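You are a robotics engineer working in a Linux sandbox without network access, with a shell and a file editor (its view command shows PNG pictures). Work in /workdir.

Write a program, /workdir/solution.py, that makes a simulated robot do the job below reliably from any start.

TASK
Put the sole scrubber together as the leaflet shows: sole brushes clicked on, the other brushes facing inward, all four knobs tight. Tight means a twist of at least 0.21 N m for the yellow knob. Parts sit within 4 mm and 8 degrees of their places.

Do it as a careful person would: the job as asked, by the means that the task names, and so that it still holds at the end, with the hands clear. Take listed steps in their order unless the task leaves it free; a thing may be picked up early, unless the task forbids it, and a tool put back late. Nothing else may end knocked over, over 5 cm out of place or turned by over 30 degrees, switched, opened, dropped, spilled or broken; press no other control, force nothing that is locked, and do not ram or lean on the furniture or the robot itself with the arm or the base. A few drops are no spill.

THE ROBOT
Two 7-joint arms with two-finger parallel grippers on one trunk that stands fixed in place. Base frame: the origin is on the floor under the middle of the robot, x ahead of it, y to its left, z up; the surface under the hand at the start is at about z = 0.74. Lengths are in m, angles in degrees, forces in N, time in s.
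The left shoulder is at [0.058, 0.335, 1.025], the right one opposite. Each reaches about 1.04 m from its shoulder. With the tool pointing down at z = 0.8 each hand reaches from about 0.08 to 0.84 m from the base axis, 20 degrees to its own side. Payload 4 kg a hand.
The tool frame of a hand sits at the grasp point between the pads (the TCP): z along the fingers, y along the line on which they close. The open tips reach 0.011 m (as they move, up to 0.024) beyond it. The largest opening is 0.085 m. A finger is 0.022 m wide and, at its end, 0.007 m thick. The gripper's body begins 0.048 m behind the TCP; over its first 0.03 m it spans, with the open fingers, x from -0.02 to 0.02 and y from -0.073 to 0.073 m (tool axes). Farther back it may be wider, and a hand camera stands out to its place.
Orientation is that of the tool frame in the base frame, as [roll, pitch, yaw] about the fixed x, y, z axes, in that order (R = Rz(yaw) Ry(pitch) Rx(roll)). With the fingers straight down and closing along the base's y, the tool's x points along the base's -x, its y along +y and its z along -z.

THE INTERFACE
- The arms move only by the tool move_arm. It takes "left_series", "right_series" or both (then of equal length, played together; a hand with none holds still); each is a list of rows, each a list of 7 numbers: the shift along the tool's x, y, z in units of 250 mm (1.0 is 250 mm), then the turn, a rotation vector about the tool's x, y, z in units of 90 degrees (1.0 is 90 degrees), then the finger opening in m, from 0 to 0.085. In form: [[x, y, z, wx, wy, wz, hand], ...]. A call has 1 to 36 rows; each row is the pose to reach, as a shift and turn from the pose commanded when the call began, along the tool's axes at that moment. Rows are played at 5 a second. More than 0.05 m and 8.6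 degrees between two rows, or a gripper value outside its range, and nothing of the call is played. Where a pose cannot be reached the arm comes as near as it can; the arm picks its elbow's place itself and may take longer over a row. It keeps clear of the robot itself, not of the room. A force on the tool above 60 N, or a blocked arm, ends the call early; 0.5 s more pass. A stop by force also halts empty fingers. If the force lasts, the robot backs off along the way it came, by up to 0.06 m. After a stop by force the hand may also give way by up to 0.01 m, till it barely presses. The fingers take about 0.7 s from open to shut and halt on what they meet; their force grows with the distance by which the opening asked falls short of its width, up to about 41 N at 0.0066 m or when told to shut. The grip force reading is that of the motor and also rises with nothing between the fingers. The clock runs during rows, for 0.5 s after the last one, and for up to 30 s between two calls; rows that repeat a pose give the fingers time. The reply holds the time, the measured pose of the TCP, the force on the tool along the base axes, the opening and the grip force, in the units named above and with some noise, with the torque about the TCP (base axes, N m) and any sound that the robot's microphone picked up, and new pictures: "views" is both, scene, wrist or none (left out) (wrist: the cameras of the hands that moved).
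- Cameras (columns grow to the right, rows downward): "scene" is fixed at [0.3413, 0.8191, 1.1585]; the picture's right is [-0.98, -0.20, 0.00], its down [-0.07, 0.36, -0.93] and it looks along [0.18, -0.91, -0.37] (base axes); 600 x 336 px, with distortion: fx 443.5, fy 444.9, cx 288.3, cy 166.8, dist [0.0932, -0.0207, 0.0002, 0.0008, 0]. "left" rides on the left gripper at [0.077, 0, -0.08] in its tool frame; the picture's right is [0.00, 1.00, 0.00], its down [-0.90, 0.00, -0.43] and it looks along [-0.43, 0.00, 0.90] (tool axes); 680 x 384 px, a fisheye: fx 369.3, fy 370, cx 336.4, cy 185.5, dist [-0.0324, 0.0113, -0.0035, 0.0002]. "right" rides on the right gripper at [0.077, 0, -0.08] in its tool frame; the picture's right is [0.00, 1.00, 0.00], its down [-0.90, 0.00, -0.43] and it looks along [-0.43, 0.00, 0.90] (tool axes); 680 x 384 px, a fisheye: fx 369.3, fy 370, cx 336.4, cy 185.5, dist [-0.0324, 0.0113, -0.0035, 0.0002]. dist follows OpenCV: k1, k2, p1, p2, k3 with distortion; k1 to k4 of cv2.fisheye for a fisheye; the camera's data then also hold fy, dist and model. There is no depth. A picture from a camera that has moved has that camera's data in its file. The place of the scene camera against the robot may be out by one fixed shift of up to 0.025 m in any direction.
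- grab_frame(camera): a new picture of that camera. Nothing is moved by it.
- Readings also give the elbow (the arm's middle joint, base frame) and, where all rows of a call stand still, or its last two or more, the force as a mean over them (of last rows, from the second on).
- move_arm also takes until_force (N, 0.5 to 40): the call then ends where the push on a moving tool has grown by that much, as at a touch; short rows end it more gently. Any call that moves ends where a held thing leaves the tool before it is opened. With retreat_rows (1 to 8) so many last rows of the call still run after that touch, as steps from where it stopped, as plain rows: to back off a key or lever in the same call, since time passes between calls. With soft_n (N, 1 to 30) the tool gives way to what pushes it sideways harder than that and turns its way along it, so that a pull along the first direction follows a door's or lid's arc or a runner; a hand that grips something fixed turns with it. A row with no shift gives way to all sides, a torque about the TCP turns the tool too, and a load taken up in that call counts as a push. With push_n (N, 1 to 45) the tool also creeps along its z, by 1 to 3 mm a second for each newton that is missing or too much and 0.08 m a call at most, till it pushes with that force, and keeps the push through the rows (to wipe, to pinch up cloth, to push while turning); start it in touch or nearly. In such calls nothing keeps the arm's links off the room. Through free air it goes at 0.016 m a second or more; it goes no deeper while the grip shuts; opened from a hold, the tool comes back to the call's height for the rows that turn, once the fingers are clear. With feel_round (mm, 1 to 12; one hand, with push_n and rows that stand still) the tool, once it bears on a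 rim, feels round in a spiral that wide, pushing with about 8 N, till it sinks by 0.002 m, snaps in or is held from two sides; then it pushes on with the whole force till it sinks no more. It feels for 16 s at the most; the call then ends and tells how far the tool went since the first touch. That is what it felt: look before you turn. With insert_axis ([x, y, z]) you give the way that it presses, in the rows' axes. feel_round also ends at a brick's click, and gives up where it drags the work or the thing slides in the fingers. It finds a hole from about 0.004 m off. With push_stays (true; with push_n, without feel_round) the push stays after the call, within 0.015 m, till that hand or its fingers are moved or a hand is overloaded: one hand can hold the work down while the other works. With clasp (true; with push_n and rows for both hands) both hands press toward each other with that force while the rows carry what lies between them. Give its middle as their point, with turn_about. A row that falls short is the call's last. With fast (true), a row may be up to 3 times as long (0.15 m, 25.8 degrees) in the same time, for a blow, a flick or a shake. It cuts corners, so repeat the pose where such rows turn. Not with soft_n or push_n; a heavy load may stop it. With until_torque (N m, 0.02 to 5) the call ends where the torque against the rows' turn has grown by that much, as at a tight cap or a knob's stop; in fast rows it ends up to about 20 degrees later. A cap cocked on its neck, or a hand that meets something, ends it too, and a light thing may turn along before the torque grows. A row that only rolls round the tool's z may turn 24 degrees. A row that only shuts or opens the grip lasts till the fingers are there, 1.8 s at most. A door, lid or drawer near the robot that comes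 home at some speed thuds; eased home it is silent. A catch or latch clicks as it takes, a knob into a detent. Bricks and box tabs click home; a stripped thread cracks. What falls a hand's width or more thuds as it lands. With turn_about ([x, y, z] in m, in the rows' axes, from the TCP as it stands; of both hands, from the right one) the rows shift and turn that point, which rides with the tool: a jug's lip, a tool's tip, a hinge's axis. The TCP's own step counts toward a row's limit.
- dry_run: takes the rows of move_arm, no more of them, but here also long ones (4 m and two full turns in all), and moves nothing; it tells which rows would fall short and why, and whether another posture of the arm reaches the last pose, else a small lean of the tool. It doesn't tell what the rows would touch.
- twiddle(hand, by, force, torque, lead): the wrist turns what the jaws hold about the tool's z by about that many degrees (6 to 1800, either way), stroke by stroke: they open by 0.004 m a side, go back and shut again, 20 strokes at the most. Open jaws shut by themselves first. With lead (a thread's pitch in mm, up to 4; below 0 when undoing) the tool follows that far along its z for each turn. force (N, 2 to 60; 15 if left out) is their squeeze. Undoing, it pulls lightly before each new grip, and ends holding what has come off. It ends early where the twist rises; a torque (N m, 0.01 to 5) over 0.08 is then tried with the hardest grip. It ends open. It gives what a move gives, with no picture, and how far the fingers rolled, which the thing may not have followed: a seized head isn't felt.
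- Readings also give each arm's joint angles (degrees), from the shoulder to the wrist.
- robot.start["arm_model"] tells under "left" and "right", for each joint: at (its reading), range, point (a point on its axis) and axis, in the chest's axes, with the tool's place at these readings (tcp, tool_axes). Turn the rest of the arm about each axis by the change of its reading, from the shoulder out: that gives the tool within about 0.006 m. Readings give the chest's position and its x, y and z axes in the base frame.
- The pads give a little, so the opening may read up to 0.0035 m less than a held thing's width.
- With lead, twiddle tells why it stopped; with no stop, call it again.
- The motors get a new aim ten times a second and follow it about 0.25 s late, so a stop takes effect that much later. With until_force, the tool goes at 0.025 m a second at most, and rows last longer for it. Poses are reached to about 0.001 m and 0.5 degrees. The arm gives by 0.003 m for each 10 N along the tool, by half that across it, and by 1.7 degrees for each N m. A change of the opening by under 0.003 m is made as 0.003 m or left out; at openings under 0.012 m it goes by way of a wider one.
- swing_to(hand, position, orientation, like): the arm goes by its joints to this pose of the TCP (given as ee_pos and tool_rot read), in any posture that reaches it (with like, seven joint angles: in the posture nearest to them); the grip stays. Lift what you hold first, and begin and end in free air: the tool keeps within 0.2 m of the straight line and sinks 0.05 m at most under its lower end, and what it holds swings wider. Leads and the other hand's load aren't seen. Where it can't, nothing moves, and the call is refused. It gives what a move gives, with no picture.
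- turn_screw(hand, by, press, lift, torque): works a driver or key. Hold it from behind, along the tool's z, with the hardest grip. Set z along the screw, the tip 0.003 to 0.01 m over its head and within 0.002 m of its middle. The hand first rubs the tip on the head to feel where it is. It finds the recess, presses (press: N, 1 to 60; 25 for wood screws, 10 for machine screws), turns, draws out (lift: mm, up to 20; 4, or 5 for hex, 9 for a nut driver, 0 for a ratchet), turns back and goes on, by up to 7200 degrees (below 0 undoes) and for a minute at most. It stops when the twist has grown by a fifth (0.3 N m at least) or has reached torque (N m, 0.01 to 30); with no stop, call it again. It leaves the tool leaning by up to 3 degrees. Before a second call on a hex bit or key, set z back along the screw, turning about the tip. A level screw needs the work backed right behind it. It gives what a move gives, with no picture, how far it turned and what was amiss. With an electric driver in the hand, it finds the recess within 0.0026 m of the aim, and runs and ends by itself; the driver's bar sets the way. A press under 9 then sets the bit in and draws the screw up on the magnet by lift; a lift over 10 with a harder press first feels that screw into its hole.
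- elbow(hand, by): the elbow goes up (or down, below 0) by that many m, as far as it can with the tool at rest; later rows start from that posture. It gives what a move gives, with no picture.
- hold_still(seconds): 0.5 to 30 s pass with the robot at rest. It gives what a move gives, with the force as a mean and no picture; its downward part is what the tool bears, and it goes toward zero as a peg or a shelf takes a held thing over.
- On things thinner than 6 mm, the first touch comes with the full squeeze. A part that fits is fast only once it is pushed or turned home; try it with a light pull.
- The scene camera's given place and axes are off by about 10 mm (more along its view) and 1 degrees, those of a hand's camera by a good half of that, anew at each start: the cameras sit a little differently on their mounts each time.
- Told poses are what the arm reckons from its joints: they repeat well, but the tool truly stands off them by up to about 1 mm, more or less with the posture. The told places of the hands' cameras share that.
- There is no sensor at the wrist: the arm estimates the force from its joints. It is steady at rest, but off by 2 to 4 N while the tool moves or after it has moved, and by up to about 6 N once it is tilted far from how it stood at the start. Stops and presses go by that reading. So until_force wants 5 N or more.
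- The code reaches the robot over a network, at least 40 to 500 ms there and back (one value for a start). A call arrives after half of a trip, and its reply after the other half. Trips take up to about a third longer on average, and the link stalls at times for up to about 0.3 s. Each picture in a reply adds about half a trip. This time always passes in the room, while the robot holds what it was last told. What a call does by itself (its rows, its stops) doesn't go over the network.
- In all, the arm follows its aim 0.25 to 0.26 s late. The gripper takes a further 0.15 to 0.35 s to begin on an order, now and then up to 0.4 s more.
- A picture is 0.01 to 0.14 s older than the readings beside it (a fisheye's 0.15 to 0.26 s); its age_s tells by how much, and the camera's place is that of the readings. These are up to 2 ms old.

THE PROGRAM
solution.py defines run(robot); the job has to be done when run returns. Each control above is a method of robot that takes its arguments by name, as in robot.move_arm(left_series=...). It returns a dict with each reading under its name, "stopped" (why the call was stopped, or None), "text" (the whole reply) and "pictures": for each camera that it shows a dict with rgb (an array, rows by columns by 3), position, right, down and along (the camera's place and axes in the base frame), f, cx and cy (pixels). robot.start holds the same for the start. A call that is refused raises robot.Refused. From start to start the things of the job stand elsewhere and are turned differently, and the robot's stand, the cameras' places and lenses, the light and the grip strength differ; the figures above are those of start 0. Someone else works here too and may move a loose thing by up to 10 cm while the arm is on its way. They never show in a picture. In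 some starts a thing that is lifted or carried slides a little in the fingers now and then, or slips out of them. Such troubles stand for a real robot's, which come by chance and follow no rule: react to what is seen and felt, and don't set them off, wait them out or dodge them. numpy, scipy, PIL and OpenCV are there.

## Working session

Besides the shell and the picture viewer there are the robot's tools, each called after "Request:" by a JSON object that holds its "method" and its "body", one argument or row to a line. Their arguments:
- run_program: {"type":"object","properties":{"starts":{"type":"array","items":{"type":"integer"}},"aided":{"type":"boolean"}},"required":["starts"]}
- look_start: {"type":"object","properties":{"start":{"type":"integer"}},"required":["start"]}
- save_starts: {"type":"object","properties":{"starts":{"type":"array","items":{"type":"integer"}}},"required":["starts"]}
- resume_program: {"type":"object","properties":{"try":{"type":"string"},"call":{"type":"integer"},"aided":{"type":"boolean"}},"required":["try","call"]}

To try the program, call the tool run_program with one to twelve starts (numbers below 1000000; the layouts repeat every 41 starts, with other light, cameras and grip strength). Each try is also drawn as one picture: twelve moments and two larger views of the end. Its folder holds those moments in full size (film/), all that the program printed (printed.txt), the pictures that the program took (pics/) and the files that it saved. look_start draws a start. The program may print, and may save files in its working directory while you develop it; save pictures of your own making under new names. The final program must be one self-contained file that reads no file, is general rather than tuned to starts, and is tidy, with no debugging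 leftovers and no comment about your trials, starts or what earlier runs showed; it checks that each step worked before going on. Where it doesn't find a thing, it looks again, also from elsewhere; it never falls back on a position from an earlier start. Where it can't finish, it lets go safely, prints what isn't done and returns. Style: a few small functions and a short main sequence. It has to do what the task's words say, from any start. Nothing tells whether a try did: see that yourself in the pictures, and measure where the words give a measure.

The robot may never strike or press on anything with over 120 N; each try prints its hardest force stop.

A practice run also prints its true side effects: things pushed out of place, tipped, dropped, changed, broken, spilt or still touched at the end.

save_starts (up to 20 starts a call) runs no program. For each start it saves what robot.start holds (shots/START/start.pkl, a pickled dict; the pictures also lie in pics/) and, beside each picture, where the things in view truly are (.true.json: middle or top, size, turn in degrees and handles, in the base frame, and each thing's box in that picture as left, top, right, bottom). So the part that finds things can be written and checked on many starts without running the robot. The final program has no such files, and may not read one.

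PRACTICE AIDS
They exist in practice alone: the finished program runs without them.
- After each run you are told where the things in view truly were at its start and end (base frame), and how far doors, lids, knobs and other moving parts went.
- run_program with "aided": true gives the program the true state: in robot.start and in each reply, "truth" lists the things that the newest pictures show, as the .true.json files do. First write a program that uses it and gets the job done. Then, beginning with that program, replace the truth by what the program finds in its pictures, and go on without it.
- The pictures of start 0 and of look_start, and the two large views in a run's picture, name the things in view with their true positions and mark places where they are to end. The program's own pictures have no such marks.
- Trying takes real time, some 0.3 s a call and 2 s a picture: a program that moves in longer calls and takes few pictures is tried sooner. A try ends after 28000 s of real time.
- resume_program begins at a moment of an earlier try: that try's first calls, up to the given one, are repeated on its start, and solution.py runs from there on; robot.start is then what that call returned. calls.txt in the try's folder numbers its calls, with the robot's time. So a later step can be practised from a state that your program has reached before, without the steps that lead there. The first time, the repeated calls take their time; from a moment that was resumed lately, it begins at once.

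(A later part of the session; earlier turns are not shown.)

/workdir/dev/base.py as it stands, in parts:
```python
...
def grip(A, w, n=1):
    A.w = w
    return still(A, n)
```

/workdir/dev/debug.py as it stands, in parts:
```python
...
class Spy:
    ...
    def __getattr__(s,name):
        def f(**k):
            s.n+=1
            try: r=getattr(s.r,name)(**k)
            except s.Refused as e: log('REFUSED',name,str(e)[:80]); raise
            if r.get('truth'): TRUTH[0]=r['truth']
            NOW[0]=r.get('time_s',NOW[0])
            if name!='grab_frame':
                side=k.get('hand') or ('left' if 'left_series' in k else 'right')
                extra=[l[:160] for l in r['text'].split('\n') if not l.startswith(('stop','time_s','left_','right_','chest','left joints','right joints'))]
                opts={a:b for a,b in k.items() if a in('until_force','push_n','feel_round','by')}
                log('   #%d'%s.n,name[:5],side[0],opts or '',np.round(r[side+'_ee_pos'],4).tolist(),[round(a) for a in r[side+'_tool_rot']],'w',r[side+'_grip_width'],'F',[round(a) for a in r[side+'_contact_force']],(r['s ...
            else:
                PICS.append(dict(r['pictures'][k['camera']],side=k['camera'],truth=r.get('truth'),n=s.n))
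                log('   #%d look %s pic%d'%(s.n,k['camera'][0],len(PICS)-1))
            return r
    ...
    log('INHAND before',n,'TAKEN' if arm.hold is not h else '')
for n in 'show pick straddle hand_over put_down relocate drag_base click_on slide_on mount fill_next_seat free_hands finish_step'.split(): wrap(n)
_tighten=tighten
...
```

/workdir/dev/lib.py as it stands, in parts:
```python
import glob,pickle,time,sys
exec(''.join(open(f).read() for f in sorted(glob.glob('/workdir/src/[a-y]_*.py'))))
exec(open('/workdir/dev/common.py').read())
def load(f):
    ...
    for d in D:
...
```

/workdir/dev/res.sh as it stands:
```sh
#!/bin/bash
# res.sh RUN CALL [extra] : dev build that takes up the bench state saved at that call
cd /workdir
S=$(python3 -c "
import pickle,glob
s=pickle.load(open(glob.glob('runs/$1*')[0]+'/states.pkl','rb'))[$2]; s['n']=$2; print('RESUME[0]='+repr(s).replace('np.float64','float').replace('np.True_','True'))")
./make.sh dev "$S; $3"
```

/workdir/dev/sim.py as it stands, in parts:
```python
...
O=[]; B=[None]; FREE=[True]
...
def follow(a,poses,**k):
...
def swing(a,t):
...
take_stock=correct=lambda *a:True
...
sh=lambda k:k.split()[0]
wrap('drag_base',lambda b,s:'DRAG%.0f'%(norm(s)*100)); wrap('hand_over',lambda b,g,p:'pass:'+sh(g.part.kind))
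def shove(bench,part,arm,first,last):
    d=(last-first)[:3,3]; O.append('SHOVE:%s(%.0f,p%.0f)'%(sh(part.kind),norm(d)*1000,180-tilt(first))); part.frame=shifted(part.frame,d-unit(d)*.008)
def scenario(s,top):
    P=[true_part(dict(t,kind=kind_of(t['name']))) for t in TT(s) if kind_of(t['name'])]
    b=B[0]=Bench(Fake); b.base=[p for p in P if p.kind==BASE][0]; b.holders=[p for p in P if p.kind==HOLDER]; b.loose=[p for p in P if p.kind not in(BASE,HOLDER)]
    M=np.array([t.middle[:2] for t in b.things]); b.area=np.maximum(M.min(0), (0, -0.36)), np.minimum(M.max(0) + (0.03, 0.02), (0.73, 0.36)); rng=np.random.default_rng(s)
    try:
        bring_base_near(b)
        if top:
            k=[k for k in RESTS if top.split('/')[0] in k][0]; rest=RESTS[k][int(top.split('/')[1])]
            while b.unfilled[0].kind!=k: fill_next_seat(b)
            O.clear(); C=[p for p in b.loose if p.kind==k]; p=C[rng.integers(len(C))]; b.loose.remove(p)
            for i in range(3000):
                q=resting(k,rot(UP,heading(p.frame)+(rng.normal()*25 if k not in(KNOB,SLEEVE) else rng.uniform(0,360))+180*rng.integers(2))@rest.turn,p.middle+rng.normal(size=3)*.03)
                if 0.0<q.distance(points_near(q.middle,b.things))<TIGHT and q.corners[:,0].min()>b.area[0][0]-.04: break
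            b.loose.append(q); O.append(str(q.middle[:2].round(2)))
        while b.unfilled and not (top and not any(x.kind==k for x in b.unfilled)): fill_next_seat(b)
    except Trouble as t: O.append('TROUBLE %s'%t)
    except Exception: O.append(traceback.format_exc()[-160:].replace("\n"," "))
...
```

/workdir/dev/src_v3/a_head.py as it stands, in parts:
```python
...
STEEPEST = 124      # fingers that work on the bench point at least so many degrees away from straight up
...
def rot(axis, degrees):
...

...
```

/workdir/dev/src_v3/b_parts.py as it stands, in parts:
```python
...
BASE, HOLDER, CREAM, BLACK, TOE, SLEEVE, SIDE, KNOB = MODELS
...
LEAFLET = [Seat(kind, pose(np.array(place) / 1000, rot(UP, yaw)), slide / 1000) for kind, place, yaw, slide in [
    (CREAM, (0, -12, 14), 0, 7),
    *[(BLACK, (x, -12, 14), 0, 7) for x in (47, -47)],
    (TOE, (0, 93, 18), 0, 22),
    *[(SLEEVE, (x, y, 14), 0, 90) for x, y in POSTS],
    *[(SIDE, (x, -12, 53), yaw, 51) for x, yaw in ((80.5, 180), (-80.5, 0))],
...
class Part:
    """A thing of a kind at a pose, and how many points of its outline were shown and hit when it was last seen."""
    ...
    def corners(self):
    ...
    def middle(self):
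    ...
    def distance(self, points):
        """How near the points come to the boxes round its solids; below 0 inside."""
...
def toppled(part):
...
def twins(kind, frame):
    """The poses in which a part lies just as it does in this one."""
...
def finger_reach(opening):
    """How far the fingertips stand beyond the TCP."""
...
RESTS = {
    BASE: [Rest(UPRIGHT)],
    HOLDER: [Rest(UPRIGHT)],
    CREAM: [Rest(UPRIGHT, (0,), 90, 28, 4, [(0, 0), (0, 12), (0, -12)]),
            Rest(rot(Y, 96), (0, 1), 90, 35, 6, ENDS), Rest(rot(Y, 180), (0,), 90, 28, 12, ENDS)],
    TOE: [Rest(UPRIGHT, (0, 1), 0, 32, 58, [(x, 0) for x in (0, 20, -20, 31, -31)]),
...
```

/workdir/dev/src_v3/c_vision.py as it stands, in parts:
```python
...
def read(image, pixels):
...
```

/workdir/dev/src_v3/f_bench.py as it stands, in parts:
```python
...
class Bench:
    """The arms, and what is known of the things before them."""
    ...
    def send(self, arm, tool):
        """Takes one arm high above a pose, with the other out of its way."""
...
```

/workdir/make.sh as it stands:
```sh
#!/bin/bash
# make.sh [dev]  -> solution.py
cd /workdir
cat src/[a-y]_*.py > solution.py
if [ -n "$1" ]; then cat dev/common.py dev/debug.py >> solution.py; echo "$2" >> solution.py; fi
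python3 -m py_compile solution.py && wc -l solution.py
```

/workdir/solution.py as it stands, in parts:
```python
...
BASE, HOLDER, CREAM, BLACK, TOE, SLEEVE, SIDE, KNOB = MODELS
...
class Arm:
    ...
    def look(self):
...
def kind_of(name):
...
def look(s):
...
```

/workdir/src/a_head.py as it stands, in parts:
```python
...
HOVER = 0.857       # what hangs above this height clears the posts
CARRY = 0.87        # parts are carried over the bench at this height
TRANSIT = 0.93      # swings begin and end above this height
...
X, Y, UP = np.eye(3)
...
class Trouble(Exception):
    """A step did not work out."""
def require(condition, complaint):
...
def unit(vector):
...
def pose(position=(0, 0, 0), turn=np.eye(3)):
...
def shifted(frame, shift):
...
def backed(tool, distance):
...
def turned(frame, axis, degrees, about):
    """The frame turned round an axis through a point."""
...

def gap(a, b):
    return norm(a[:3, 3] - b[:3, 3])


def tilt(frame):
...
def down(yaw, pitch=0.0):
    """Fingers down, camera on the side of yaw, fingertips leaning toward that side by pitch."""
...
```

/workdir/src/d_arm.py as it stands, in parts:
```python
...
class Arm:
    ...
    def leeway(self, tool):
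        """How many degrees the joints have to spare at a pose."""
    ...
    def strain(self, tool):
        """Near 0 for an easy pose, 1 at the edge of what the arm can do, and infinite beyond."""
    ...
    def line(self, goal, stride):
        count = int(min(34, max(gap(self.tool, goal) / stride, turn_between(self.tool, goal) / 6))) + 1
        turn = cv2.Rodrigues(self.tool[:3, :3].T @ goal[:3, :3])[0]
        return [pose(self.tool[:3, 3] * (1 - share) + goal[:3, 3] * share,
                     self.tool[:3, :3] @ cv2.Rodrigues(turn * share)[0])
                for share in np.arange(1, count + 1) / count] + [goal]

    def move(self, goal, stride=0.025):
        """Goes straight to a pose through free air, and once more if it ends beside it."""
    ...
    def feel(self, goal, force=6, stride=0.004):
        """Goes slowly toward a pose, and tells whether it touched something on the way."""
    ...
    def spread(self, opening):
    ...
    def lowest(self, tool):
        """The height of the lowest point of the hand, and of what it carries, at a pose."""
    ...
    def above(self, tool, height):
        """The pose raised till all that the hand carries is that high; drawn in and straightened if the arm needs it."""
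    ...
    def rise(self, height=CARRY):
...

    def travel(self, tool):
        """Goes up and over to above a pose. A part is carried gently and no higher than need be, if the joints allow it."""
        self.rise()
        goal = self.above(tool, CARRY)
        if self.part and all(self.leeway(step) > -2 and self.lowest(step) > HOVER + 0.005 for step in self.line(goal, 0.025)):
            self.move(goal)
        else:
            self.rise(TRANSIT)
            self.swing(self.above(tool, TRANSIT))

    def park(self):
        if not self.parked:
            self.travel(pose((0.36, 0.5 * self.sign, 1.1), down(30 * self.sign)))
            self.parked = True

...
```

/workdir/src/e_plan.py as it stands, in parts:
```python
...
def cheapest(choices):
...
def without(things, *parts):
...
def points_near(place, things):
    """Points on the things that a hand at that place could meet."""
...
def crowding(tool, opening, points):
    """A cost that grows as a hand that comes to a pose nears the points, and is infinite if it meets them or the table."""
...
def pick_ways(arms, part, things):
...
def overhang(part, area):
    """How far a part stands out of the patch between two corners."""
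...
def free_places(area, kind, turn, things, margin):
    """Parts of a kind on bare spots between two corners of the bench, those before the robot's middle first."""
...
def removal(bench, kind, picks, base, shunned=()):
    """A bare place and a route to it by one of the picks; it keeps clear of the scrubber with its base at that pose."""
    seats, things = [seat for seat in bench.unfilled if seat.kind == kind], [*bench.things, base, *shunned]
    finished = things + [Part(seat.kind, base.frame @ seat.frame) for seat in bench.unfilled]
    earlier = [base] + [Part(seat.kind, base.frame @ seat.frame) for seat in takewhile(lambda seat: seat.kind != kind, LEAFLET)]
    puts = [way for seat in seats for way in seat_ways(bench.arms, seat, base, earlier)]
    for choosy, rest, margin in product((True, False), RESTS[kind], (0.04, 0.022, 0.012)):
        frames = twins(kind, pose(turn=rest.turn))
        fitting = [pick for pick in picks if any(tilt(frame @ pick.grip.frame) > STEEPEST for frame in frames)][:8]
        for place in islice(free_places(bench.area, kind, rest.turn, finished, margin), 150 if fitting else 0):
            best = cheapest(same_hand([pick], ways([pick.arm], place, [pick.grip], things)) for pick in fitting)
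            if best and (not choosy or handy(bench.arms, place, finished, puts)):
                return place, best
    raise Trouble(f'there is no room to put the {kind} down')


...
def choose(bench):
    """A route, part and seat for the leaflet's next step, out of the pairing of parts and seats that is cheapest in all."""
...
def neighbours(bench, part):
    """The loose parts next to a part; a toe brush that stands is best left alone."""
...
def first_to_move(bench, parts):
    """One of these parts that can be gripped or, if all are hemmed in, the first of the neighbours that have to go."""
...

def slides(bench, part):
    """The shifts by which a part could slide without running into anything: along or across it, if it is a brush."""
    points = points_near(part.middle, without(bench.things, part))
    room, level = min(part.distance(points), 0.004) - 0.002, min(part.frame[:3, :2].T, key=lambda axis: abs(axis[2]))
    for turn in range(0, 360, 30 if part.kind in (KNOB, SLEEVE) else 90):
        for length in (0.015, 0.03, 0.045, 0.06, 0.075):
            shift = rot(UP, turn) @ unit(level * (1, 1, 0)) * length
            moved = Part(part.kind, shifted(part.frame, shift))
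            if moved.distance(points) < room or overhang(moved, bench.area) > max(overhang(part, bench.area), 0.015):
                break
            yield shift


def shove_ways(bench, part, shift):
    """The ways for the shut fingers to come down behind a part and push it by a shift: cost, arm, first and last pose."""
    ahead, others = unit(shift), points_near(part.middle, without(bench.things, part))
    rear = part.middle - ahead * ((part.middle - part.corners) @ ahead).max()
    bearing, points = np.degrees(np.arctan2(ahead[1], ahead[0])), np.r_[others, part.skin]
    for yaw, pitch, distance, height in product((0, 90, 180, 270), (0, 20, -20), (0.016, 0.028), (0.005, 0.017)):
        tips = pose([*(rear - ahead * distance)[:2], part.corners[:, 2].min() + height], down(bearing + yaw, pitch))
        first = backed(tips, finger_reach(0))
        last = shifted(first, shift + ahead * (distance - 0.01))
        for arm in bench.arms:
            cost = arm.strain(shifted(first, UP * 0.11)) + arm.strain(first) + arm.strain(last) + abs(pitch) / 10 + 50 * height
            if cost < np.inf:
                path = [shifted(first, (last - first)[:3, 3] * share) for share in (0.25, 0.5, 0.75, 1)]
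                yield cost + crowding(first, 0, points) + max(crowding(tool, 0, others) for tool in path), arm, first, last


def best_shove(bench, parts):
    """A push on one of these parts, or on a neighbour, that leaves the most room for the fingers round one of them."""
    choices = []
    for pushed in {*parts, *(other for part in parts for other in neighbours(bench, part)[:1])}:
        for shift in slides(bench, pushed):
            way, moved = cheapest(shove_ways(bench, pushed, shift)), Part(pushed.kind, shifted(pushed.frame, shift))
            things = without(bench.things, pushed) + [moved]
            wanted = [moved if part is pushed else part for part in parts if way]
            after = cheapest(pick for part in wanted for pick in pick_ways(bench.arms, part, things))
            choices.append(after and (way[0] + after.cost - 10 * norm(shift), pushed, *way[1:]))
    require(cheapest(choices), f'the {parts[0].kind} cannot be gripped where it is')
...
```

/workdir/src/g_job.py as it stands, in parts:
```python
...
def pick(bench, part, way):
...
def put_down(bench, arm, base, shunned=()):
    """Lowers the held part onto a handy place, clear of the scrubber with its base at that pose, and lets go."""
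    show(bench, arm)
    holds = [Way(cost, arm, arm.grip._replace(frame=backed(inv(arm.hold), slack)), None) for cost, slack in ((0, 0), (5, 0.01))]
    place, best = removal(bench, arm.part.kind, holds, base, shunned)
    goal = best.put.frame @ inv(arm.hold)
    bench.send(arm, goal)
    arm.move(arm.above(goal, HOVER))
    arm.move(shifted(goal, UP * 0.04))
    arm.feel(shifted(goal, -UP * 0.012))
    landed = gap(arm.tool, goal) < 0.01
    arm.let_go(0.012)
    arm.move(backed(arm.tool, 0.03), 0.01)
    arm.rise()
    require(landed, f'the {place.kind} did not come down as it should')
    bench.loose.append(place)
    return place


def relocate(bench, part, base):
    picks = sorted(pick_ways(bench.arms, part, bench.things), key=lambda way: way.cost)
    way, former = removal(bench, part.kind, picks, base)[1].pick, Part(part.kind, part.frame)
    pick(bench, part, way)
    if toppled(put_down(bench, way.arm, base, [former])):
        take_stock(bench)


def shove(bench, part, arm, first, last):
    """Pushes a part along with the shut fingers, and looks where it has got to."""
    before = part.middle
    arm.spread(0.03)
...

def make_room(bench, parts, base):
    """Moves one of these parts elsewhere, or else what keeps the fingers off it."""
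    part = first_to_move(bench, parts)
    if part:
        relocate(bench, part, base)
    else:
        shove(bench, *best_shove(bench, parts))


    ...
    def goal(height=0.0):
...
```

```bash
cd /workdir; python3 - <<'E'
def sub(f,a,b):
    s=open(f).read(); assert s.count(a)==1,(f,a,s.count(a)); open(f,'w').write(s.replace(a,b))
sub('src/a_head.py','''def gap(a, b):''','''def between(a, b, share):
    """The pose that share of the way from one pose to another."""
    turn = cv2.Rodrigues(a[:3, :3].T @ b[:3, :3])[0]
    return pose(a[:3, 3] * (1 - share) + b[:3, 3] * share, a[:3, :3] @ cv2.Rodrigues(turn * share)[0])


def gap(a, b):''')
f='src/d_arm.py'
sub(f,'''        turn = cv2.Rodrigues(self.tool[:3, :3].T @ goal[:3, :3])[0]
        return [pose(self.tool[:3, 3] * (1 - share) + goal[:3, 3] * share,
                     self.tool[:3, :3] @ cv2.Rodrigues(turn * share)[0])
                for share in np.arange(1, count + 1) / count] + [goal]
''','''        return [between(self.tool, goal, share) for share in np.arange(1, count + 1) / count] + [goal]
''')
s=open(f).read(); i=s.index('    def travel('); j=s.index('    def park(')
s=s[:i]+'''    def level_way(self, goal):
        """The stops of a way to a pose that keeps above the posts, turning the short or the long way round."""
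        halfway = between(self.tool, goal, 0.5)
        for stops in ([goal], [turned(halfway, UP, 180, halfway[:3, 3]), goal]):
            steps = [between(a, b, share) for a, b in zip([self.tool, *stops], stops) for share in np.linspace(0.05, 1, 20)]
            if all(self.leeway(step) > -2 and self.lowest(step) > HOVER + 0.005 for step in steps):
                return stops
        return []

    def travel(self, tool):
        """Goes up and over to above a pose; a part is carried gently and no higher than need be, if the joints allow it."""
        self.rise()
        stops = self.level_way(self.above(tool, CARRY)) if self.part else []
        for stop in stops:
            self.move(stop)
        if not stops:
            self.rise(TRANSIT)
            self.swing(self.above(tool, TRANSIT))

'''+s[j:]
open(f,'w').write(s)
E
(for g in "0 2 8 19 9 23" "26 28 24 10 29"; do WHY=1 OMP_NUM_THREADS=1 timeout 550 python3 dev/sim.py $g > /tmp/sim_${g%% *}.txt 2>&1 & done; wait); cat /tmp/sim_0.txt /tmp/sim_26.txt | cut -c1-220
```

```text
 0 pass:toe 8s
 2 pass:toe SWING:toe [82, 2, 66, 55]>[110, -34, 20, 176]>[106, -69, 39, -109] 6s
 8 6s
 19 5s
 9 pass:toe SWING:toe [93, 1, 62, 52]>[113, -41, 19, -179]>[106, -69, 39, -109] 6s
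 23 move:knob(t0,p0) DRAG4 move:sleeve(t0,p30) move:toe(t0,p20) SWING:toe [39, -29, 108, 53]>[22, 19, 107, -108]>[22, 19, 107, -108] move:side(t0,p0) SWING:side [38, -9, 70, 119]>[36, -13, 81, 178]>[42, 0, 88, -95] 15s
 26 DRAG1 6s
 28 6s
 24 pass:toe 6s
 10 move:sleeve(t0,p0) move:sleeve(t0,p0) move:sleeve(t0,p0) move:knob(t0,p0) DRAG8 pass:toe 17s
 29 pass:toe move:side(t0,p10) move:knob(t0,p10) 6s
```

```bash
cd /workdir; (TIGHT=0.004 OMP_NUM_THREADS=1 timeout 500 python3 dev/sim.py black/0 black/1 cream/0 0 3 5 8 11 13 17 20 22 25 > /tmp/a.txt 2>&1 & TIGHT=0.004 OMP_NUM_THREADS=1 timeout 500 python3 dev/sim.py side/0 side/1 sleeve/1 knob/0 0 3 5 8 11 13 17 20 > /tmp/b.txt 2>&1; wait); cat /tmp/a.txt /tmp/b.txt | cut -c1-200
```

```text
black/0 0 [0.69 0.2 ] 2s
black/0 3 [0.68 0.16] move:black(t0,p30) 3s
black/0 5 [0.77 0.24] move:black(t0,p20) 6s
black/0 8 [0.66 0.28] 1s
black/0 11 [0.7  0.13] 2s
black/0 13 [0.65 0.14] 1s
black/0 17 [0.65 0.15] 1s
black/0 20 [0.6  0.24] 1s
black/0 22 [0.59 0.22] 1s
black/0 25 [0.71 0.19] 1s
black/1 0 [0.66 0.22] pass:black 1s
black/1 3 [0.72 0.13] pass:black move:black(t0,p30) 3s
black/1 5 [0.77 0.24] pass:black move:black(t0,p20) 6s
black/1 8 [0.66 0.28] pass:black 1s
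black/1 11 [0.7  0.13] pass:black SWING:black 2s
black/1 13 [0.65 0.14] pass:black SWING:black 1s
black/1 17 [0.65 0.15] pass:black 1s
black/1 20 [0.6  0.24] pass:black 1s
black/1 22 [0.59 0.22] pass:black 2s
black/1 25 [0.71 0.19] pass:black SWING:black 1s
cream/0 0 [0.72 0.27] move:cream(t0,p0) 9s
cream/0 3 [0.68 0.24] 0s
cream/0 5 [0.75 0.33] 1s
cream/0 8 [0.7  0.31] move:cream(t0,p0) 2s
cream/0 11 [0.79 0.28] 1s
cream/0 13 [0.77 0.21] 0s
cream/0 17 [0.74 0.21] 0s
cream/0 20 [0.59 0.29] 0s
cream/0 22 [0.59 0.25] 0s
cream/0 25 [0.68 0.26] 0s
side/0 0 [ 0.53 -0.25] move:side(t0,p0) 8s
side/0 3 [ 0.61 -0.33] 7s
side/0 5 [ 0.7  -0.26] 10s
side/0 8 [ 0.68 -0.23] 5s
side/0 11 [ 0.68 -0.2 ] move:side(t0,p0) 7s
side/0 13 [ 0.7  -0.36] 5s
side/0 17 [ 0.73 -0.34] 6s
side/0 20 [ 0.53 -0.29] 7s
side/1 0 [ 0.58 -0.28] pass:side 7s
side/1 3 [ 0.63 -0.34] pass:side 7s
side/1 5 [ 0.7  -0.27] pass:side SWING:side 9s
side/1 8 [ 0.66 -0.22] pass:side 5s
side/1 11 [ 0.66 -0.2 ] pass:side move:side(t0,p0) 7s
side/1 13 [ 0.67 -0.37] pass:side 6s
side/1 17 [ 0.73 -0.34] pass:side 5s
side/1 20 [ 0.53 -0.33] pass:side SWING:side 5s
sleeve/1 0 [ 0.51 -0.13] SHOVE:sleeve(66,p0) move:sleeve(t0,p40) SWING:sleeve 16s
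sleeve/1 3 [ 0.73 -0.15] move:sleeve(t90,p0) move:sleeve(t0,p40) SWING:sleeve 9s
sleeve/1 5 [ 0.56 -0.26] move:sleeve(t0,p50) SWING:sleeve 9s
sleeve/1 8 [ 0.43 -0.25] move:sleeve(t0,p40) SWING:sleeve 8s
sleeve/1 11 [ 0.49 -0.25] move:sleeve(t0,p50) SWING:sleeve 5s
sleeve/1 13 [0.52 0.22] move:sleeve(t0,p40) SWING:sleeve 5s
sleeve/1 17 [ 0.56 -0.29] move:side(t0,p10) move:sleeve(t0,p40) SWING:sleeve 7s
sleeve/1 20 [ 0.58 -0.22] move:side(t0,p0) move:sleeve(t0,p40) 8s
knob/0 0 [ 0.69 -0.1 ] 7s
knob/0 3 [ 0.53 -0.15] 9s
knob/0 5 [ 0.52 -0.03] 13s
knob/0 8 [ 0.5  -0.08] move:knob(t0,p10) 8s
knob/0 11 [0.51 0.18] 9s
knob/0 13 [ 0.47 -0.3 ] 7s
knob/0 17 [ 0.44 -0.08] 7s
knob/0 20 [ 0.46 -0.28] 7s
```

```bash
cd /workdir; python3 - <<'E'
def sub(f,a,b):
    s=open(f).read(); assert s.count(a)==1,(f,a,s.count(a)); open(f,'w').write(s.replace(a,b))
f='src/d_arm.py'
sub(f,'''        for stops in ([goal], [turned(halfway, UP, 180, halfway[:3, 3]), goal]):
''','''        detours = [self.above(turned(halfway, UP, turn, halfway[:3, 3]), CARRY) for turn in (0, 180, 90, -90)]
        for stops in [[goal]] + [[detour, goal] for detour in detours]:
''')
sub(f,'''"""The stops of a way to a pose that keeps above the posts, turning the short or the long way round."""''','''"""The stops of a way to a pose that keeps above the posts: straight, or turning another way round."""''')
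E
(WHY=1 OMP_NUM_THREADS=1 timeout 500 python3 dev/sim.py sleeve/1 knob/1 knob/2 0 3 5 8 11 > /tmp/a.txt 2>&1 & WHY=1 OMP_NUM_THREADS=1 timeout 500 python3 dev/sim.py sleeve/1 knob/3 knob/4 13 17 20 22 25 > /tmp/b.txt 2>&1; wait); cat /tmp/a.txt /tmp/b.txt | cut -c1-200
```

```text
sleeve/1 0 [ 0.48 -0.18] move:sleeve(t0,p40) 7s
sleeve/1 3 [ 0.71 -0.2 ] move:sleeve(t90,p20) move:sleeve(t0,p40) 9s
sleeve/1 5 [ 0.52 -0.2 ] move:sleeve(t0,p40) 10s
sleeve/1 8 [ 0.38 -0.27] move:sleeve(t0,p40) 5s
sleeve/1 11 [ 0.51 -0.22] move:sleeve(t0,p40) 6s
knob/1 0 [ 0.74 -0.19] move:knob(t0,p13) 9s
knob/1 3 [ 0.48 -0.24] move:knob(t0,p13) 9s
knob/1 5 [0.48 0.02] move:knob(t0,p13) 10s
knob/1 8 [ 0.37 -0.12] move:knob(t0,p13) 6s
knob/1 11 [0.55 0.14] SHOVE:knob(93,p20) move:knob(t0,p23) 16s
knob/2 0 [ 0.74 -0.19] move:knob(t0,p40) 8s
knob/2 3 [ 0.48 -0.24] move:knob(t0,p40) 8s
knob/2 5 [0.48 0.02] move:knob(t0,p40) 10s
knob/2 8 [ 0.37 -0.12] move:knob(t0,p40) 6s
knob/2 11 [0.55 0.14] move:knob(t63,p47) move:knob(t0,p13) 8s
sleeve/1 13 [0.48 0.21] move:sleeve(t0,p40) 6s
sleeve/1 17 [ 0.54 -0.39] move:sleeve(t0,p40) 6s
sleeve/1 20 [ 0.6  -0.24] move:sleeve(t90,p20) move:sleeve(t0,p40) 7s
sleeve/1 22 [ 0.41 -0.38] move:sleeve(t0,p40) 6s
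sleeve/1 25 [ 0.57 -0.24] move:sleeve(t0,p40) 5s
knob/3 13 [ 0.52 -0.25] move:knob(t0,p40) 6s
knob/3 17 [ 0.41 -0.12] move:knob(t0,p50) 8s
knob/3 20 [ 0.5  -0.25] move:knob(t0,p50) 7s
knob/3 22 [ 0.77 -0.17] move:knob(t90,p20) move:knob(t0,p50) 16s
knob/3 25 [ 0.49 -0.31] move:knob(t0,p40) 7s
knob/4 13 [ 0.52 -0.25] move:knob(t90,p40) move:knob(t0,p40) 16s
knob/4 17 [ 0.41 -0.12] move:knob(t90,p40) move:knob(t0,p40) 17s
knob/4 20 [ 0.5  -0.25] move:knob(t90,p40) move:knob(t0,p50) 15s
knob/4 22 [ 0.77 -0.17] move:knob(t90,p40) move:knob(t0,p50) 12s
knob/4 25 [ 0.49 -0.31] move:knob(t90,p40) move:knob(t0,p50) 16s
```

```bash
cd /workdir; sed -i "s/for n in 'show pick straddle/for n in 'shove show pick straddle/" dev/debug.py; python3 - <<'E'
s=open('/workdir/dev/debug.py').read()
s=s.replace("[round(a) for a in r[side+'_contact_force']],","[round(a) for a in r[side+'_contact_force']],'J',[round(a) for a in r[side+'_joint angles']][2::2],")
open('/workdir/dev/debug.py','w').write(s)
E
dev/res.sh 036_start20 88 "QUICK[0]=True; ATTEMPTS=6"
```

```text
1687 solution.py
```

Request:
{"method": "resume_program", "body": {
  "try": "036_start20",
  "call": 88,
  "aided": true
}}

```text
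start 20: the program ran to its end; ended at 1082 s after 230 calls; force stops 0; side effects: none; picture: runs/037_start20/film.png
truly, at the start (base frame, m): scrubber base middle [0.605, -0.021, 0.792], turned -91.0 degrees; red toe brush middle [0.504, 0.215, 0.786], turned -90.0 degrees; blue side brush middle [0.501, -0.182, 0.76], turned 90.0 degrees; blue side brush middle [0.594, -0.354, 0.76], turned 153.0 degrees; spacer sleeve middle [0.413, 0.231, 0.759], turned -34.0 degrees; spacer sleeve middle [0.41, 0.29, 0.759], turned 110.0 degrees; spacer sleeve middle [0.439, -0.097, 0.759], turned 77.0 degrees; spacer sleeve middle [0.56, -0.247, 0.759], turned 14.0 degrees; black sole brush middle [0.623, 0.144, 0.758], turned -97.0 degrees; cream sole brush middle [0.663, 0.272, 0.758], turned -78.0 degrees; black sole brush middle [0.64, 0.201, 0.758], turned -92.0 degrees; yellow knob middle [0.435, 0.002, 0.75], turned -32.0 degrees; yellow knob middle [0.386, 0.073, 0.75], turned 50.0 degrees; yellow knob middle [0.461, -0.325, 0.75], turned 69.0 degrees; yellow knob middle [0.456, -0.259, 0.75], turned -107.0 degrees; lace spool middle [0.535, -0.49, 0.752], turned 90.0 degrees
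truly, at the end (base frame, m): scrubber base middle [0.605, -0.021, 0.792], turned -91.0 degrees; red toe brush middle [0.504, 0.215, 0.786], turned -90.0 degrees; blue side brush middle [0.501, -0.182, 0.76], turned 90.0 degrees; blue side brush middle [0.594, -0.354, 0.76], turned 153.0 degrees; spacer sleeve middle [0.413, 0.231, 0.759], turned -34.0 degrees; spacer sleeve middle [0.41, 0.29, 0.759], turned 110.0 degrees; spacer sleeve middle [0.439, -0.097, 0.759], turned 77.0 degrees; spacer sleeve middle [0.56, -0.247, 0.759], turned 14.0 degrees; black sole brush middle [0.603, 0.144, 0.758], turned -95.0 degrees; cream sole brush middle [0.593, -0.021, 0.772], turned -91.0 degrees; black sole brush middle [0.622, 0.173, 0.758], turned -96.0 degrees; yellow knob middle [0.435, 0.002, 0.75], turned -32.0 degrees; yellow knob middle [0.386, 0.073, 0.75], turned 50.0 degrees; yellow knob middle [0.461, -0.325, 0.75], turned 69.0 degrees; yellow knob middle [0.456, -0.259, 0.75], turned -107.0 degrees; short white post middle [0.515, -0.56, 0.764], turned 90.0 degrees
truly, parts that move: brown carton right bottom flap turns from 90 (shut) to 0 (open) degrees: -0 at the start, -0 to -0 on the way, -0 at the end
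the black sole brush cannot be gripped where it is
the black sole brush cannot be gripped where it is
the black sole brush cannot be gripped where it is
the black sole brush cannot be gripped where it is
the black sole brush cannot be gripped where it is
the black sole brush cannot be gripped where it is
Not done: black sole brush, black sole brush, toe brush, sleeve, sleeve, sleeve, sleeve, side brush, side brush, knob, knob, knob, knob
```

```bash
cd /workdir; grep -v "look" runs/037_start20/log.txt | head -22 | cut -c1-200; grep -n "black sole brush \[" runs/037_start20/log.txt | head -4
```

```text
     0 free_hands
     0 STATE 88 fill
     0 fill_next_seat
     0 shove black sole brush left
   254    #89 move_ l  [0.36, 0.4996, 1.1001] [-180, 0, 30] w 0.0304 F [0, 1, 3] J [6, 0, 0]  
   257    #90 swing r  [0.3593, -0.4996, 1.1006] [180, 0, -30] w 0.0852 F [2, 1, 0] J [6, 0, 1]  
   263    #91 swing l  [0.7119, 0.1386, 0.9534] [-180, 0, 85] w 0.0304 F [0, 3, 1] J [3, -3, -101]  
   263 CHECK black sole brush moved 1.4 -0.2,1.8,0.0 y0 t0 m0.72/65 
   265    #93 move_ l  [0.7119, 0.1387, 0.9534] [-180, 0, 86] w 0.0 F [1, 2, 1] J [3, -3, -101]  
   267    #94 move_ l  [0.7242, 0.1358, 0.88] [180, 0, 85] w 0.0 F [0, 0, 3] J [0, -1, -101]  
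   269    #95 move_ l  [0.7251, 0.1356, 0.8199] [180, 0, 86] w 0.0 F [0, 0, 1] J [1, -1, -102]  
   272    #96 move_ l {'until_force': 6} [0.7253, 0.135, 0.7704] [180, 0, 86] w 0.0 F [0, 0, 2] J [1, -1, -102] stopped in row 14 (left hand): the force on the tool changed by as much as was asked; th
   276    #97 move_ l {'until_force': 12} [0.6883, 0.1384, 0.7734] [179, 0, 86] w 0.0 F [0, 0, 0] J [1, -1, -102] stopped in row 13 (left hand): the force on the tool changed by as much as was asked; 
   277    #98 move_ l {'until_force': 6} [0.6928, 0.1379, 0.7733] [179, 0, 86] w 0.0 F [-1, 2, 2] J [1, -1, -102]  
   280    #99 move_ l  [0.6916, 0.1383, 0.8235] [179, 0, 86] w 0.0 F [0, 2, 0] J [2, -1, -102]  
   281    #100 move_ l  [0.6914, 0.1383, 0.894] [179, 0, 86] w 0.0 F [0, 1, 1] J [2, -2, -102]  
   281 STATE 100 stock
   281 take_stock
   283    #101 move_ l  [0.6914, 0.1384, 0.894] [179, 0, 86] w 0.0852 F [0, 1, 1] J [2, -2, -102]  
   285    #102 move_ l  [0.6916, 0.1382, 0.9409] [179, 0, 86] w 0.0852 F [0, 3, 2] J [2, -2, -102]  
   290    #103 swing l  [0.4698, 0.2504, 1.0606] [180, -25, 0] w 0.0852 F [0, 2, 1] J [-3, 9, -20]  
   293    #105 swing l  [0.6605, 0.2505, 1.0594] [180, -25, 0] w 0.0852 F [1, 1, 2] J [-1, 6, -12]  
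67:        black sole brush [0.603 0.146 0.756] 0.5,1.7,0.0 y-0 t0 m0.84/720 
68:        black sole brush [0.622 0.172 0.756] -0.3,-1.0,0.0 y0 t0 m0.79/650 
124:        black sole brush [0.603 0.145 0.756] 0.5,1.3,0.0 y0 t0 m0.83/726 
125:        black sole brush [0.622 0.172 0.756] -0.4,-1.2,0.0 y0 t0 m0.79/653 
```

```bash
cd /workdir; python3 - <<'E'
def sub(f,a,b):
    s=open(f).read(); assert s.count(a)==1,(f,a,s.count(a)); open(f,'w').write(s.replace(a,b))
f='src/e_plan.py'
s=open(f).read(); i=s.index('def slides(')
s=s[:i]+'''def slides(bench, part):
    """The shifts by which a part could slide over the bench without running into anything."""
    points = points_near(part.middle, without(bench.things, part))
    room, edge = min(part.distance(points), 0.004) - 0.001, max(overhang(part, bench.area), 0.015)
    for bearing in range(0, 360, 30):
        for length in (0.008, 0.016, 0.024, 0.032, 0.045, 0.06):
            moved = Part(part.kind, shifted(part.frame, rot(UP, bearing) @ X * length))
            if moved.distance(points) < room or overhang(moved, bench.area) > edge:
                break
            yield moved


def slide_ways(bench, part, moved):
    """The ways for the shut fingertips to stay on top of a part while it slides: their cost, arm and first pose."""
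    points, shift = points_near(part.middle, without(bench.things, part)), moved.middle - part.middle
    top = [*part.middle[:2], part.corners[:, 2].max()]
    for yaw, pitch, arm in product(range(0, 360, 45), (0, 20, 40), bench.arms):
        first = backed(pose(top, down(yaw, pitch)), finger_reach(0))
        cost = arm.strain(shifted(first, UP * 0.1)) + arm.strain(shifted(first, shift)) + pitch / 10
        if cost < np.inf:
            yield cost + crowding(shifted(first, UP * 0.003), 0, points) + crowding(shifted(first, shift), 0, points), arm, first


def best_slide(bench, parts):
    """The slide of one of these parts, or of its neighbour, that lets the fingers at one of them best."""
    choices = []
    for slid in {*parts, *(other for part in parts for other in neighbours(bench, part)[:1])}:
        for moved in slides(bench, slid):
            things, wanted = without(bench.things, slid) + [moved], [moved if part is slid else part for part in parts]
            after = cheapest(pick for part in wanted for pick in pick_ways(bench.arms, part, things))
            choices += [(after.cost, slid, moved)] if after else []
    for _, slid, moved in sorted(choices, key=lambda choice: choice[0]):
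        way = cheapest(slide_ways(bench, slid, moved))
        if way:
            return slid, moved.middle - slid.middle, *way[1:]
    raise Trouble(f'the {parts[0].kind} cannot be gripped where it is')


'''
open(f,'w').write(s)
f='src/g_job.py'
s=open(f).read(); i=s.index('def shove('); j=s.index('def make_room(')
s=s[:i]+'''def slide(bench, part, shift, arm, tool):
    """Lays the shut fingertips on a part, slides it along, and looks where it has got to."""
    arm.spread(0)
    bench.send(arm, tool)
    arm.move(arm.above(tool, HOVER))
    arm.move(shifted(tool, UP * 0.02))
    if arm.feel(shifted(tool, -UP * 0.025), stride=0.002):
        arm.follow(arm.line(shifted(arm.tool, shift + unit(shift) * 0.003), 0.002), push_n=7)
    arm.move(shifted(arm.tool, UP * 0.03), 0.01)
    take_stock(bench)


'''+s[j:]
s=s.replace("shove(bench, *best_shove(bench, parts))","slide(bench, *best_slide(bench, parts))")
open(f,'w').write(s)
sub('dev/debug.py',"'shove show","'slide show")
s=open('dev/sim.py').read(); i=s.index('def shove('); j=s.index('def scenario(')
s=s[:i]+"""def slide(bench,part,d,arm,first):
    O.append('SLIDE:%s(%.0f,p%.0f)'%(sh(part.kind),norm(d)*1000,180-tilt(first))); part.frame=shifted(part.frame,d)
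"""+s[j:]
open('dev/sim.py','w').write(s)
E
cat > /tmp/t.py <<'E'
exec(open('/workdir/dev/lib.py').read())
class Fake:
    start={s+k:v for s in('left','right') for k,v in(('_tool_rot',[180,0,0]),('_ee_pos',[.5,0,1]),('_grip_width',.085))}|{'text':''}
S=pickle.load(open('runs/036_start20/states.pkl','rb'))[88]; b=Bench(Fake)
b.filled=[LEAFLET[i] for i in S['filled']]; b.base=Part(BASE,np.array(S['base']))
b.holders=[Part(HOLDER,np.array(f)) for f in S['holders']]; b.loose=[Part(k,np.array(f)) for k,f in S['loose']]; b.area=tuple(map(np.array,S['area']))
P=[p for p in b.loose if p.kind==BLACK]; t=time.time(); print(first_to_move(b,P),time.time()-t); r=best_slide(b,P); print(r[0].middle,r[1],r[2].side,r[3].round(3),time.time()-t)
E
python3 /tmp/t.py; cat dev/x.sh
```

```text
None 1.967132806777954
[0.6219 0.1717 0.7565] [0.   0.06 0.  ] left [[ 1.     0.     0.     0.622]
 [ 0.    -1.     0.     0.172]
 [ 0.     0.    -1.     0.797]
 [ 0.     0.     0.     1.   ]] 11.011595010757446
#!/bin/bash
# x.sh FILE : solution.py = sources + dev wrappers + experiment (which defines exp(robot))
cd /workdir
cat src/[a-y]_*.py dev/common.py dev/debug.py > solution.py
cat $1 >> solution.py
echo "_run=exp" >> solution.py
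python3 -m py_compile solution.py
```

```bash
cd /workdir; cat > /tmp/e.py <<'E'

def assemble(b):
    global take_stock
    take_stock=lambda b:None
    def truth(part,arm):
        arm.rise(1.0); arm.look(); T=[t for t in TRUTH[0] if kind_of(t['name'])==part.kind]
        return [(t['centre'],t['yaw'],t['tilt']) for t in T if norm(np.array(t['centre'])-part.middle)<.08]
    near=lambda k,xy:min((p for p in b.loose if p.kind==k),key=lambda p:norm(p.middle[:2]-xy))
    for k,xy,d,yaw in((BLACK,(.62,.172),(0,.03,0),0),(BLACK,(.62,.202),(0,.03,0),90),(SIDE,(.594,-.354),(.02,.02,0),0),(KNOB,(.435,0),(0,-.03,0),0),(SLEEVE,(.413,.231),(0,-.03,0),0),(SLEEVE,(.413,.2),(0,-.03,0),0)):
        p=near(k,xy); arm=b.arms[int(xy[1]<0)]; tool=backed(pose([*p.middle[:2],p.corners[:,2].max()],down(yaw)),finger_reach(0))
        slide(b,p,np.array(d),arm,tool); print(k,p.middle.round(3),d,truth(p,arm)); p.frame=shifted(p.frame,d)
    raise KeyboardInterrupt
E
dev/res.sh 036_start20 88 "QUICK[0]=True; ATTEMPTS=1"; cat /tmp/e.py >> solution.py
```

```text
1676 solution.py
```

Request:
{"method": "resume_program", "body": {
  "try": "036_start20",
  "call": 88,
  "aided": true
}}

```text
start 20: the program ran to its end; ended at 384 s after 56 calls; force stops 0; side effects: none; picture: runs/038_start20/film.png
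truly, at the start (base frame, m): scrubber base middle [0.605, -0.021, 0.792], turned -91.0 degrees; red toe brush middle [0.504, 0.215, 0.786], turned -90.0 degrees; blue side brush middle [0.501, -0.182, 0.76], turned 90.0 degrees; blue side brush middle [0.594, -0.354, 0.76], turned 153.0 degrees; spacer sleeve middle [0.413, 0.231, 0.759], turned -34.0 degrees; spacer sleeve middle [0.41, 0.29, 0.759], turned 110.0 degrees; spacer sleeve middle [0.439, -0.097, 0.759], turned 77.0 degrees; spacer sleeve middle [0.56, -0.247, 0.759], turned 14.0 degrees; black sole brush middle [0.623, 0.144, 0.758], turned -97.0 degrees; cream sole brush middle [0.663, 0.272, 0.758], turned -78.0 degrees; black sole brush middle [0.64, 0.201, 0.758], turned -92.0 degrees; yellow knob middle [0.435, 0.002, 0.75], turned -32.0 degrees; yellow knob middle [0.386, 0.073, 0.75], turned 50.0 degrees; yellow knob middle [0.461, -0.325, 0.75], turned 69.0 degrees; yellow knob middle [0.456, -0.259, 0.75], turned -107.0 degrees; lace spool middle [0.535, -0.49, 0.752], turned 90.0 degrees
truly, at the end (base frame, m): scrubber base middle [0.605, -0.021, 0.792], turned -91.0 degrees; red toe brush middle [0.504, 0.215, 0.786], turned -90.0 degrees; blue side brush middle [0.501, -0.182, 0.76], turned 90.0 degrees; blue side brush middle [0.616, -0.332, 0.76], turned 153.0 degrees; spacer sleeve middle [0.413, 0.203, 0.75], turned 0.0 degrees; spacer sleeve middle [0.41, 0.29, 0.759], turned 110.0 degrees; spacer sleeve middle [0.439, -0.097, 0.759], turned 77.0 degrees; spacer sleeve middle [0.56, -0.247, 0.759], turned 14.0 degrees; black sole brush middle [0.622, 0.142, 0.758], turned -94.0 degrees; cream sole brush middle [0.593, -0.021, 0.772], turned -91.0 degrees; black sole brush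 middle [0.622, 0.238, 0.758], turned -96.0 degrees; yellow knob middle [0.436, -0.031, 0.75], turned -32.0 degrees; yellow knob middle [0.386, 0.073, 0.75], turned 50.0 degrees; yellow knob middle [0.461, -0.325, 0.75], turned 69.0 degrees; yellow knob middle [0.456, -0.259, 0.75], turned -107.0 degrees; short white post middle [0.515, -0.56, 0.764], turned 90.0 degrees
black sole brush [0.622 0.172 0.756] (0, 0.03, 0) [([0.622, 0.142, 0.758], -94.0, 0), ([0.623, 0.206, 0.758], -96.0, 0)]
black sole brush [0.622 0.202 0.756] (0, 0.03, 0) [([0.622, 0.142, 0.758], -94.0, 0), ([0.622, 0.238, 0.758], -96.0, 0)]
side brush [ 0.597 -0.358  0.76 ] (0.02, 0.02, 0) [([0.616, -0.332, 0.76], 153.0, 1)]
knob [0.436 0.001 0.75 ] (0, -0.03, 0) [([0.436, -0.031, 0.75], -32.0, 0)]
sleeve [0.412 0.231 0.759] (0, -0.03, 0) [([0.413, 0.205, 0.759], -33.0, 0), ([0.41, 0.29, 0.759], 110.0, 0)]
sleeve [0.412 0.201 0.759] (0, -0.03, 0) [([0.413, 0.203, 0.75], 0.0, 90)]
dev stop
```

```bash
cd /workdir; grep -v "#\|^        \|CHECK\|STATE" runs/036_start20/log.txt | sed -n 14,70p | cut -c1-120 | paste -sd'|' | sed 's/  */ /g'; grep "toe brush \[" runs/036_start20/log.txt; sed -n 215,229p runs/036_start20/log.txt | cut -c1-160
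```

```text
 144 TROUBLE the black sole brush slipped out of the fingers| 144 free_hands| 144 take_stock| 245 STOCK | 245 fill_next_seat| 245 relocate toe brush base| 245 pick toe brush| 300 put_down left base| 300 show left| 309 INHAND before 0.2,-1.0,-0.8 y0 t-0 m0.55/132 | 329 relocate toe brush base| 329 pick toe brush| 347 put_down left base| 347 show left| 352 INHAND before 1.3,0.3,3.1 y0 t0 m0.78/143 TAKEN| 372 relocate toe brush base| 372 pick toe brush| 388 TROUBLE the toe brush slipped out of the fingers| 388 free_hands| 389 take_stock| 540 STOCK | 540 fill_next_seat| 540 relocate knob base| 540 pick knob| 565 put_down right base| 565 show right| 586 relocate knob base| 586 pick knob| 603 put_down right base| 603 show right| 619 relocate sleeve base| 619 pick sleeve| 648 put_down left base| 648 show left| 666 relocate sleeve base| 666 pick sleeve| 683 TROUBLE the sleeve is not where it was| 683 free_hands| 686 take_stock| 843 STOCK | 843 fill_next_seat| 843 relocate toe brush base| 843 TROUBLE there is no room to put the toe brush down| 843 free_hands| 843 take_stock| 1021 STOCK | 1021 fill_next_seat| 1021 relocate knob base| 1021 pick knob| 1053 put_down right base| 1053 show right| 1073 relocate sleeve base| 1073 pick sleeve| 1103 put_down left base| 1103 show left| 1120 relocate sleeve base| 1120 pick sleeve
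        toe brush [0.503 0.216 0.786] -1.9,1.2,-0.0 y0 t0 m0.80/240 
        toe brush [0.503 0.216 0.786] -1.5,0.9,-0.0 y0 t0 m0.86/674 
        toe brush [0.62  0.232 0.756] 0.6,-0.7,-1.5 y0 t0 m0.87/926 
        ODD red toe brush [0.619, 0.233, 0.756] yaw 0.0 tilt 90
        toe brush [0.62  0.233 0.756] 0.5,0.4,-1.5 y0 t0 m0.86/951 
        ODD red toe brush [0.619, 0.233, 0.756] yaw 0.0 tilt 90
        toe brush [0.62  0.232 0.756] 0.6,-0.6,-1.5 y0 t0 m0.89/934 
        ODD red toe brush [0.619, 0.233, 0.756] yaw 0.0 tilt 90
        toe brush [0.619 0.233 0.756] 0.5,-0.4,-1.5 y0 t0 m0.89/932 
        ODD red toe brush [0.619, 0.233, 0.756] yaw 0.0 tilt 90
   376    #135 swing l  [0.6265, 0.2622, 0.9516] [180, 0, 0] w 0.044 F [0, 0, 2]  
   376    #136 look l pic36
   376 CHECK toe brush moved 1.5 -0.5,-1.7,4.0 y1 t0 m0.87/168 
   378    #137 move_ l  [0.6254, 0.2614, 0.8779] [-180, 0, 1] w 0.044 F [-2, 1, 2]  
   380    #138 move_ l  [0.6266, 0.2613, 0.8766] [180, 0, 1] w 0.044 F [0, 2, 3]  
   380    #139 look l pic37
   380 CHECK toe brush moved 0.1 -0.4,-1.6,4.0 y1 t0 m0.82/144 
   382    #140 move_ l  [0.6253, 0.2613, 0.8615] [180, 0, 1] w 0.044 F [0, 1, 2]  
   385    #141 move_ l {'until_force': 6} [0.6252, 0.2615, 0.8201] [180, 0, 1] w 0.044 F [0, 0, 3]  
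   386    #142 move_ l  [0.6254, 0.2615, 0.8205] [180, 0, 1] w 0.032 F [0, 0, 4]  
   388    #143 move_ l  [0.6256, 0.2611, 0.9122] [180, 0, 1] w 0.02 F [-1, 0, 1] stopped in row 5 (left hand): the held thing left the tool; the commanded pose 
   388 TROUBLE the toe brush slipped out of the fingers
   388 free_hands
   389    #144 move_ l  [0.6254, 0.2612, 0.9539] [180, 0, 1] w 0.02 F [1, 1, 2]  
   389 STATE 144 stock
```

```bash
cd /workdir; cat > dev/st.py <<'E'
exec(open('/workdir/dev/lib.py').read())
class Fake:
    start={s+k:v for s in('left','right') for k,v in(('_tool_rot',[180,0,0]),('_ee_pos',[.5,0,1]),('_grip_width',.085))}|{'text':''}
def state(run,n):
    S=pickle.load(open(f'runs/{run}/states.pkl','rb'))[n]; b=Bench(Fake)
    b.filled=[LEAFLET[i] for i in S['filled']]; b.base=Part(BASE,np.array(S['base']))
    b.holders=[Part(HOLDER,np.array(f)) for f in S['holders']]; b.loose=[Part(k,np.array(f)) for k,f in S['loose']]; b.area=tuple(map(np.array,S['area']))
    return b
E
cat > /tmp/t.py <<'E'
exec(open('/workdir/dev/st.py').read())
b=state('036_start20',296); toe=[p for p in b.loose if p.kind==TOE][0]; print(toe.frame.round(2),b.area)
picks=sorted(pick_ways(b.arms,toe,b.things),key=lambda w:w.cost); print([(round(w.cost,1),w.arm.side,w.grip.use,w.grip.width) for w in picks])
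for rest in RESTS[TOE]:
    fr=twins(TOE,pose(turn=rest.turn)); fit_=[p for p in picks if any(tilt(f@p.grip.frame)>STEEPEST for f in fr)]
    print(len(fit_),[len(list(islice(free_places(b.area,TOE,rest.turn,b.things+[Part(s.kind,b.base.frame@s.frame) for s in b.unfilled],m),150))) for m in(.04,.022,.012)])
E
python3 /tmp/t.py
```

```text
[[ 1.   -0.    0.    0.62]
 [ 0.    0.   -1.    0.28]
 [ 0.    1.    0.    0.76]
 [ 0.    0.    0.    1.  ]] (array([ 0.3867, -0.3579]), array([0.6935, 0.3101]))
[(np.float64(4.2), 'left', 'pass', 0.085)]
0 [0, 70, 150]
1 [0, 2, 14]
1 [0, 0, 14]
0 [0, 2, 14]
```

```bash
cd /workdir; python3 - <<'E'
def sub(f,a,b):
    s=open(f).read(); assert s.count(a)==1,(f,a,s.count(a)); open(f,'w').write(s.replace(a,b))
sub('src/e_plan.py','''                return place, best
    raise Trouble(f'there is no room to put the {kind} down')
''','''                return place, best
    return None, None
''')
f='src/g_job.py'
sub(f,'''    place, best = removal(bench, arm.part.kind, holds, base, shunned)
''','''    place, best = removal(bench, arm.part.kind, holds, base, shunned)
    require(best, f'there is no room to put the {arm.part.kind} down')
''')
sub(f,'''def relocate(bench, part, base):
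    picks = sorted(pick_ways(bench.arms, part, bench.things), key=lambda way: way.cost)
    way, former = removal(bench, part.kind, picks, base)[1].pick, Part(part.kind, part.frame)
    pick(bench, part, way)
    if toppled(put_down(bench, way.arm, base, [former])):
        take_stock(bench)
''','''def relocate(bench, part, base):
    """Carries a part to a better place, and tells whether there is one."""
    picks = sorted(pick_ways(bench.arms, part, bench.things), key=lambda way: way.cost)
    former = Part(part.kind, part.frame)
    best = removal(bench, part.kind, picks, base, [former])[1]
    if best:
        pick(bench, part, best.pick)
        if toppled(put_down(bench, best.pick.arm, base, [former])):
            take_stock(bench)
    return bool(best)
''')
sub(f,'''    if part:
        relocate(bench, part, base)
    else:
        slide(bench, *best_slide(bench, parts))''','''    if not (part and relocate(bench, part, base)):
        slide(bench, *best_slide(bench, parts))''')
E
cat > /tmp/t.py <<'E'
exec(open('/workdir/dev/st.py').read())
b=state('036_start20',18); 
print(choose(b)[0].cost)
E
python3 /tmp/t.py; ./make.sh dev "QUICK[0]=True; ATTEMPTS=6"
```

```text
1.7414492578216383
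1679 solution.py
```

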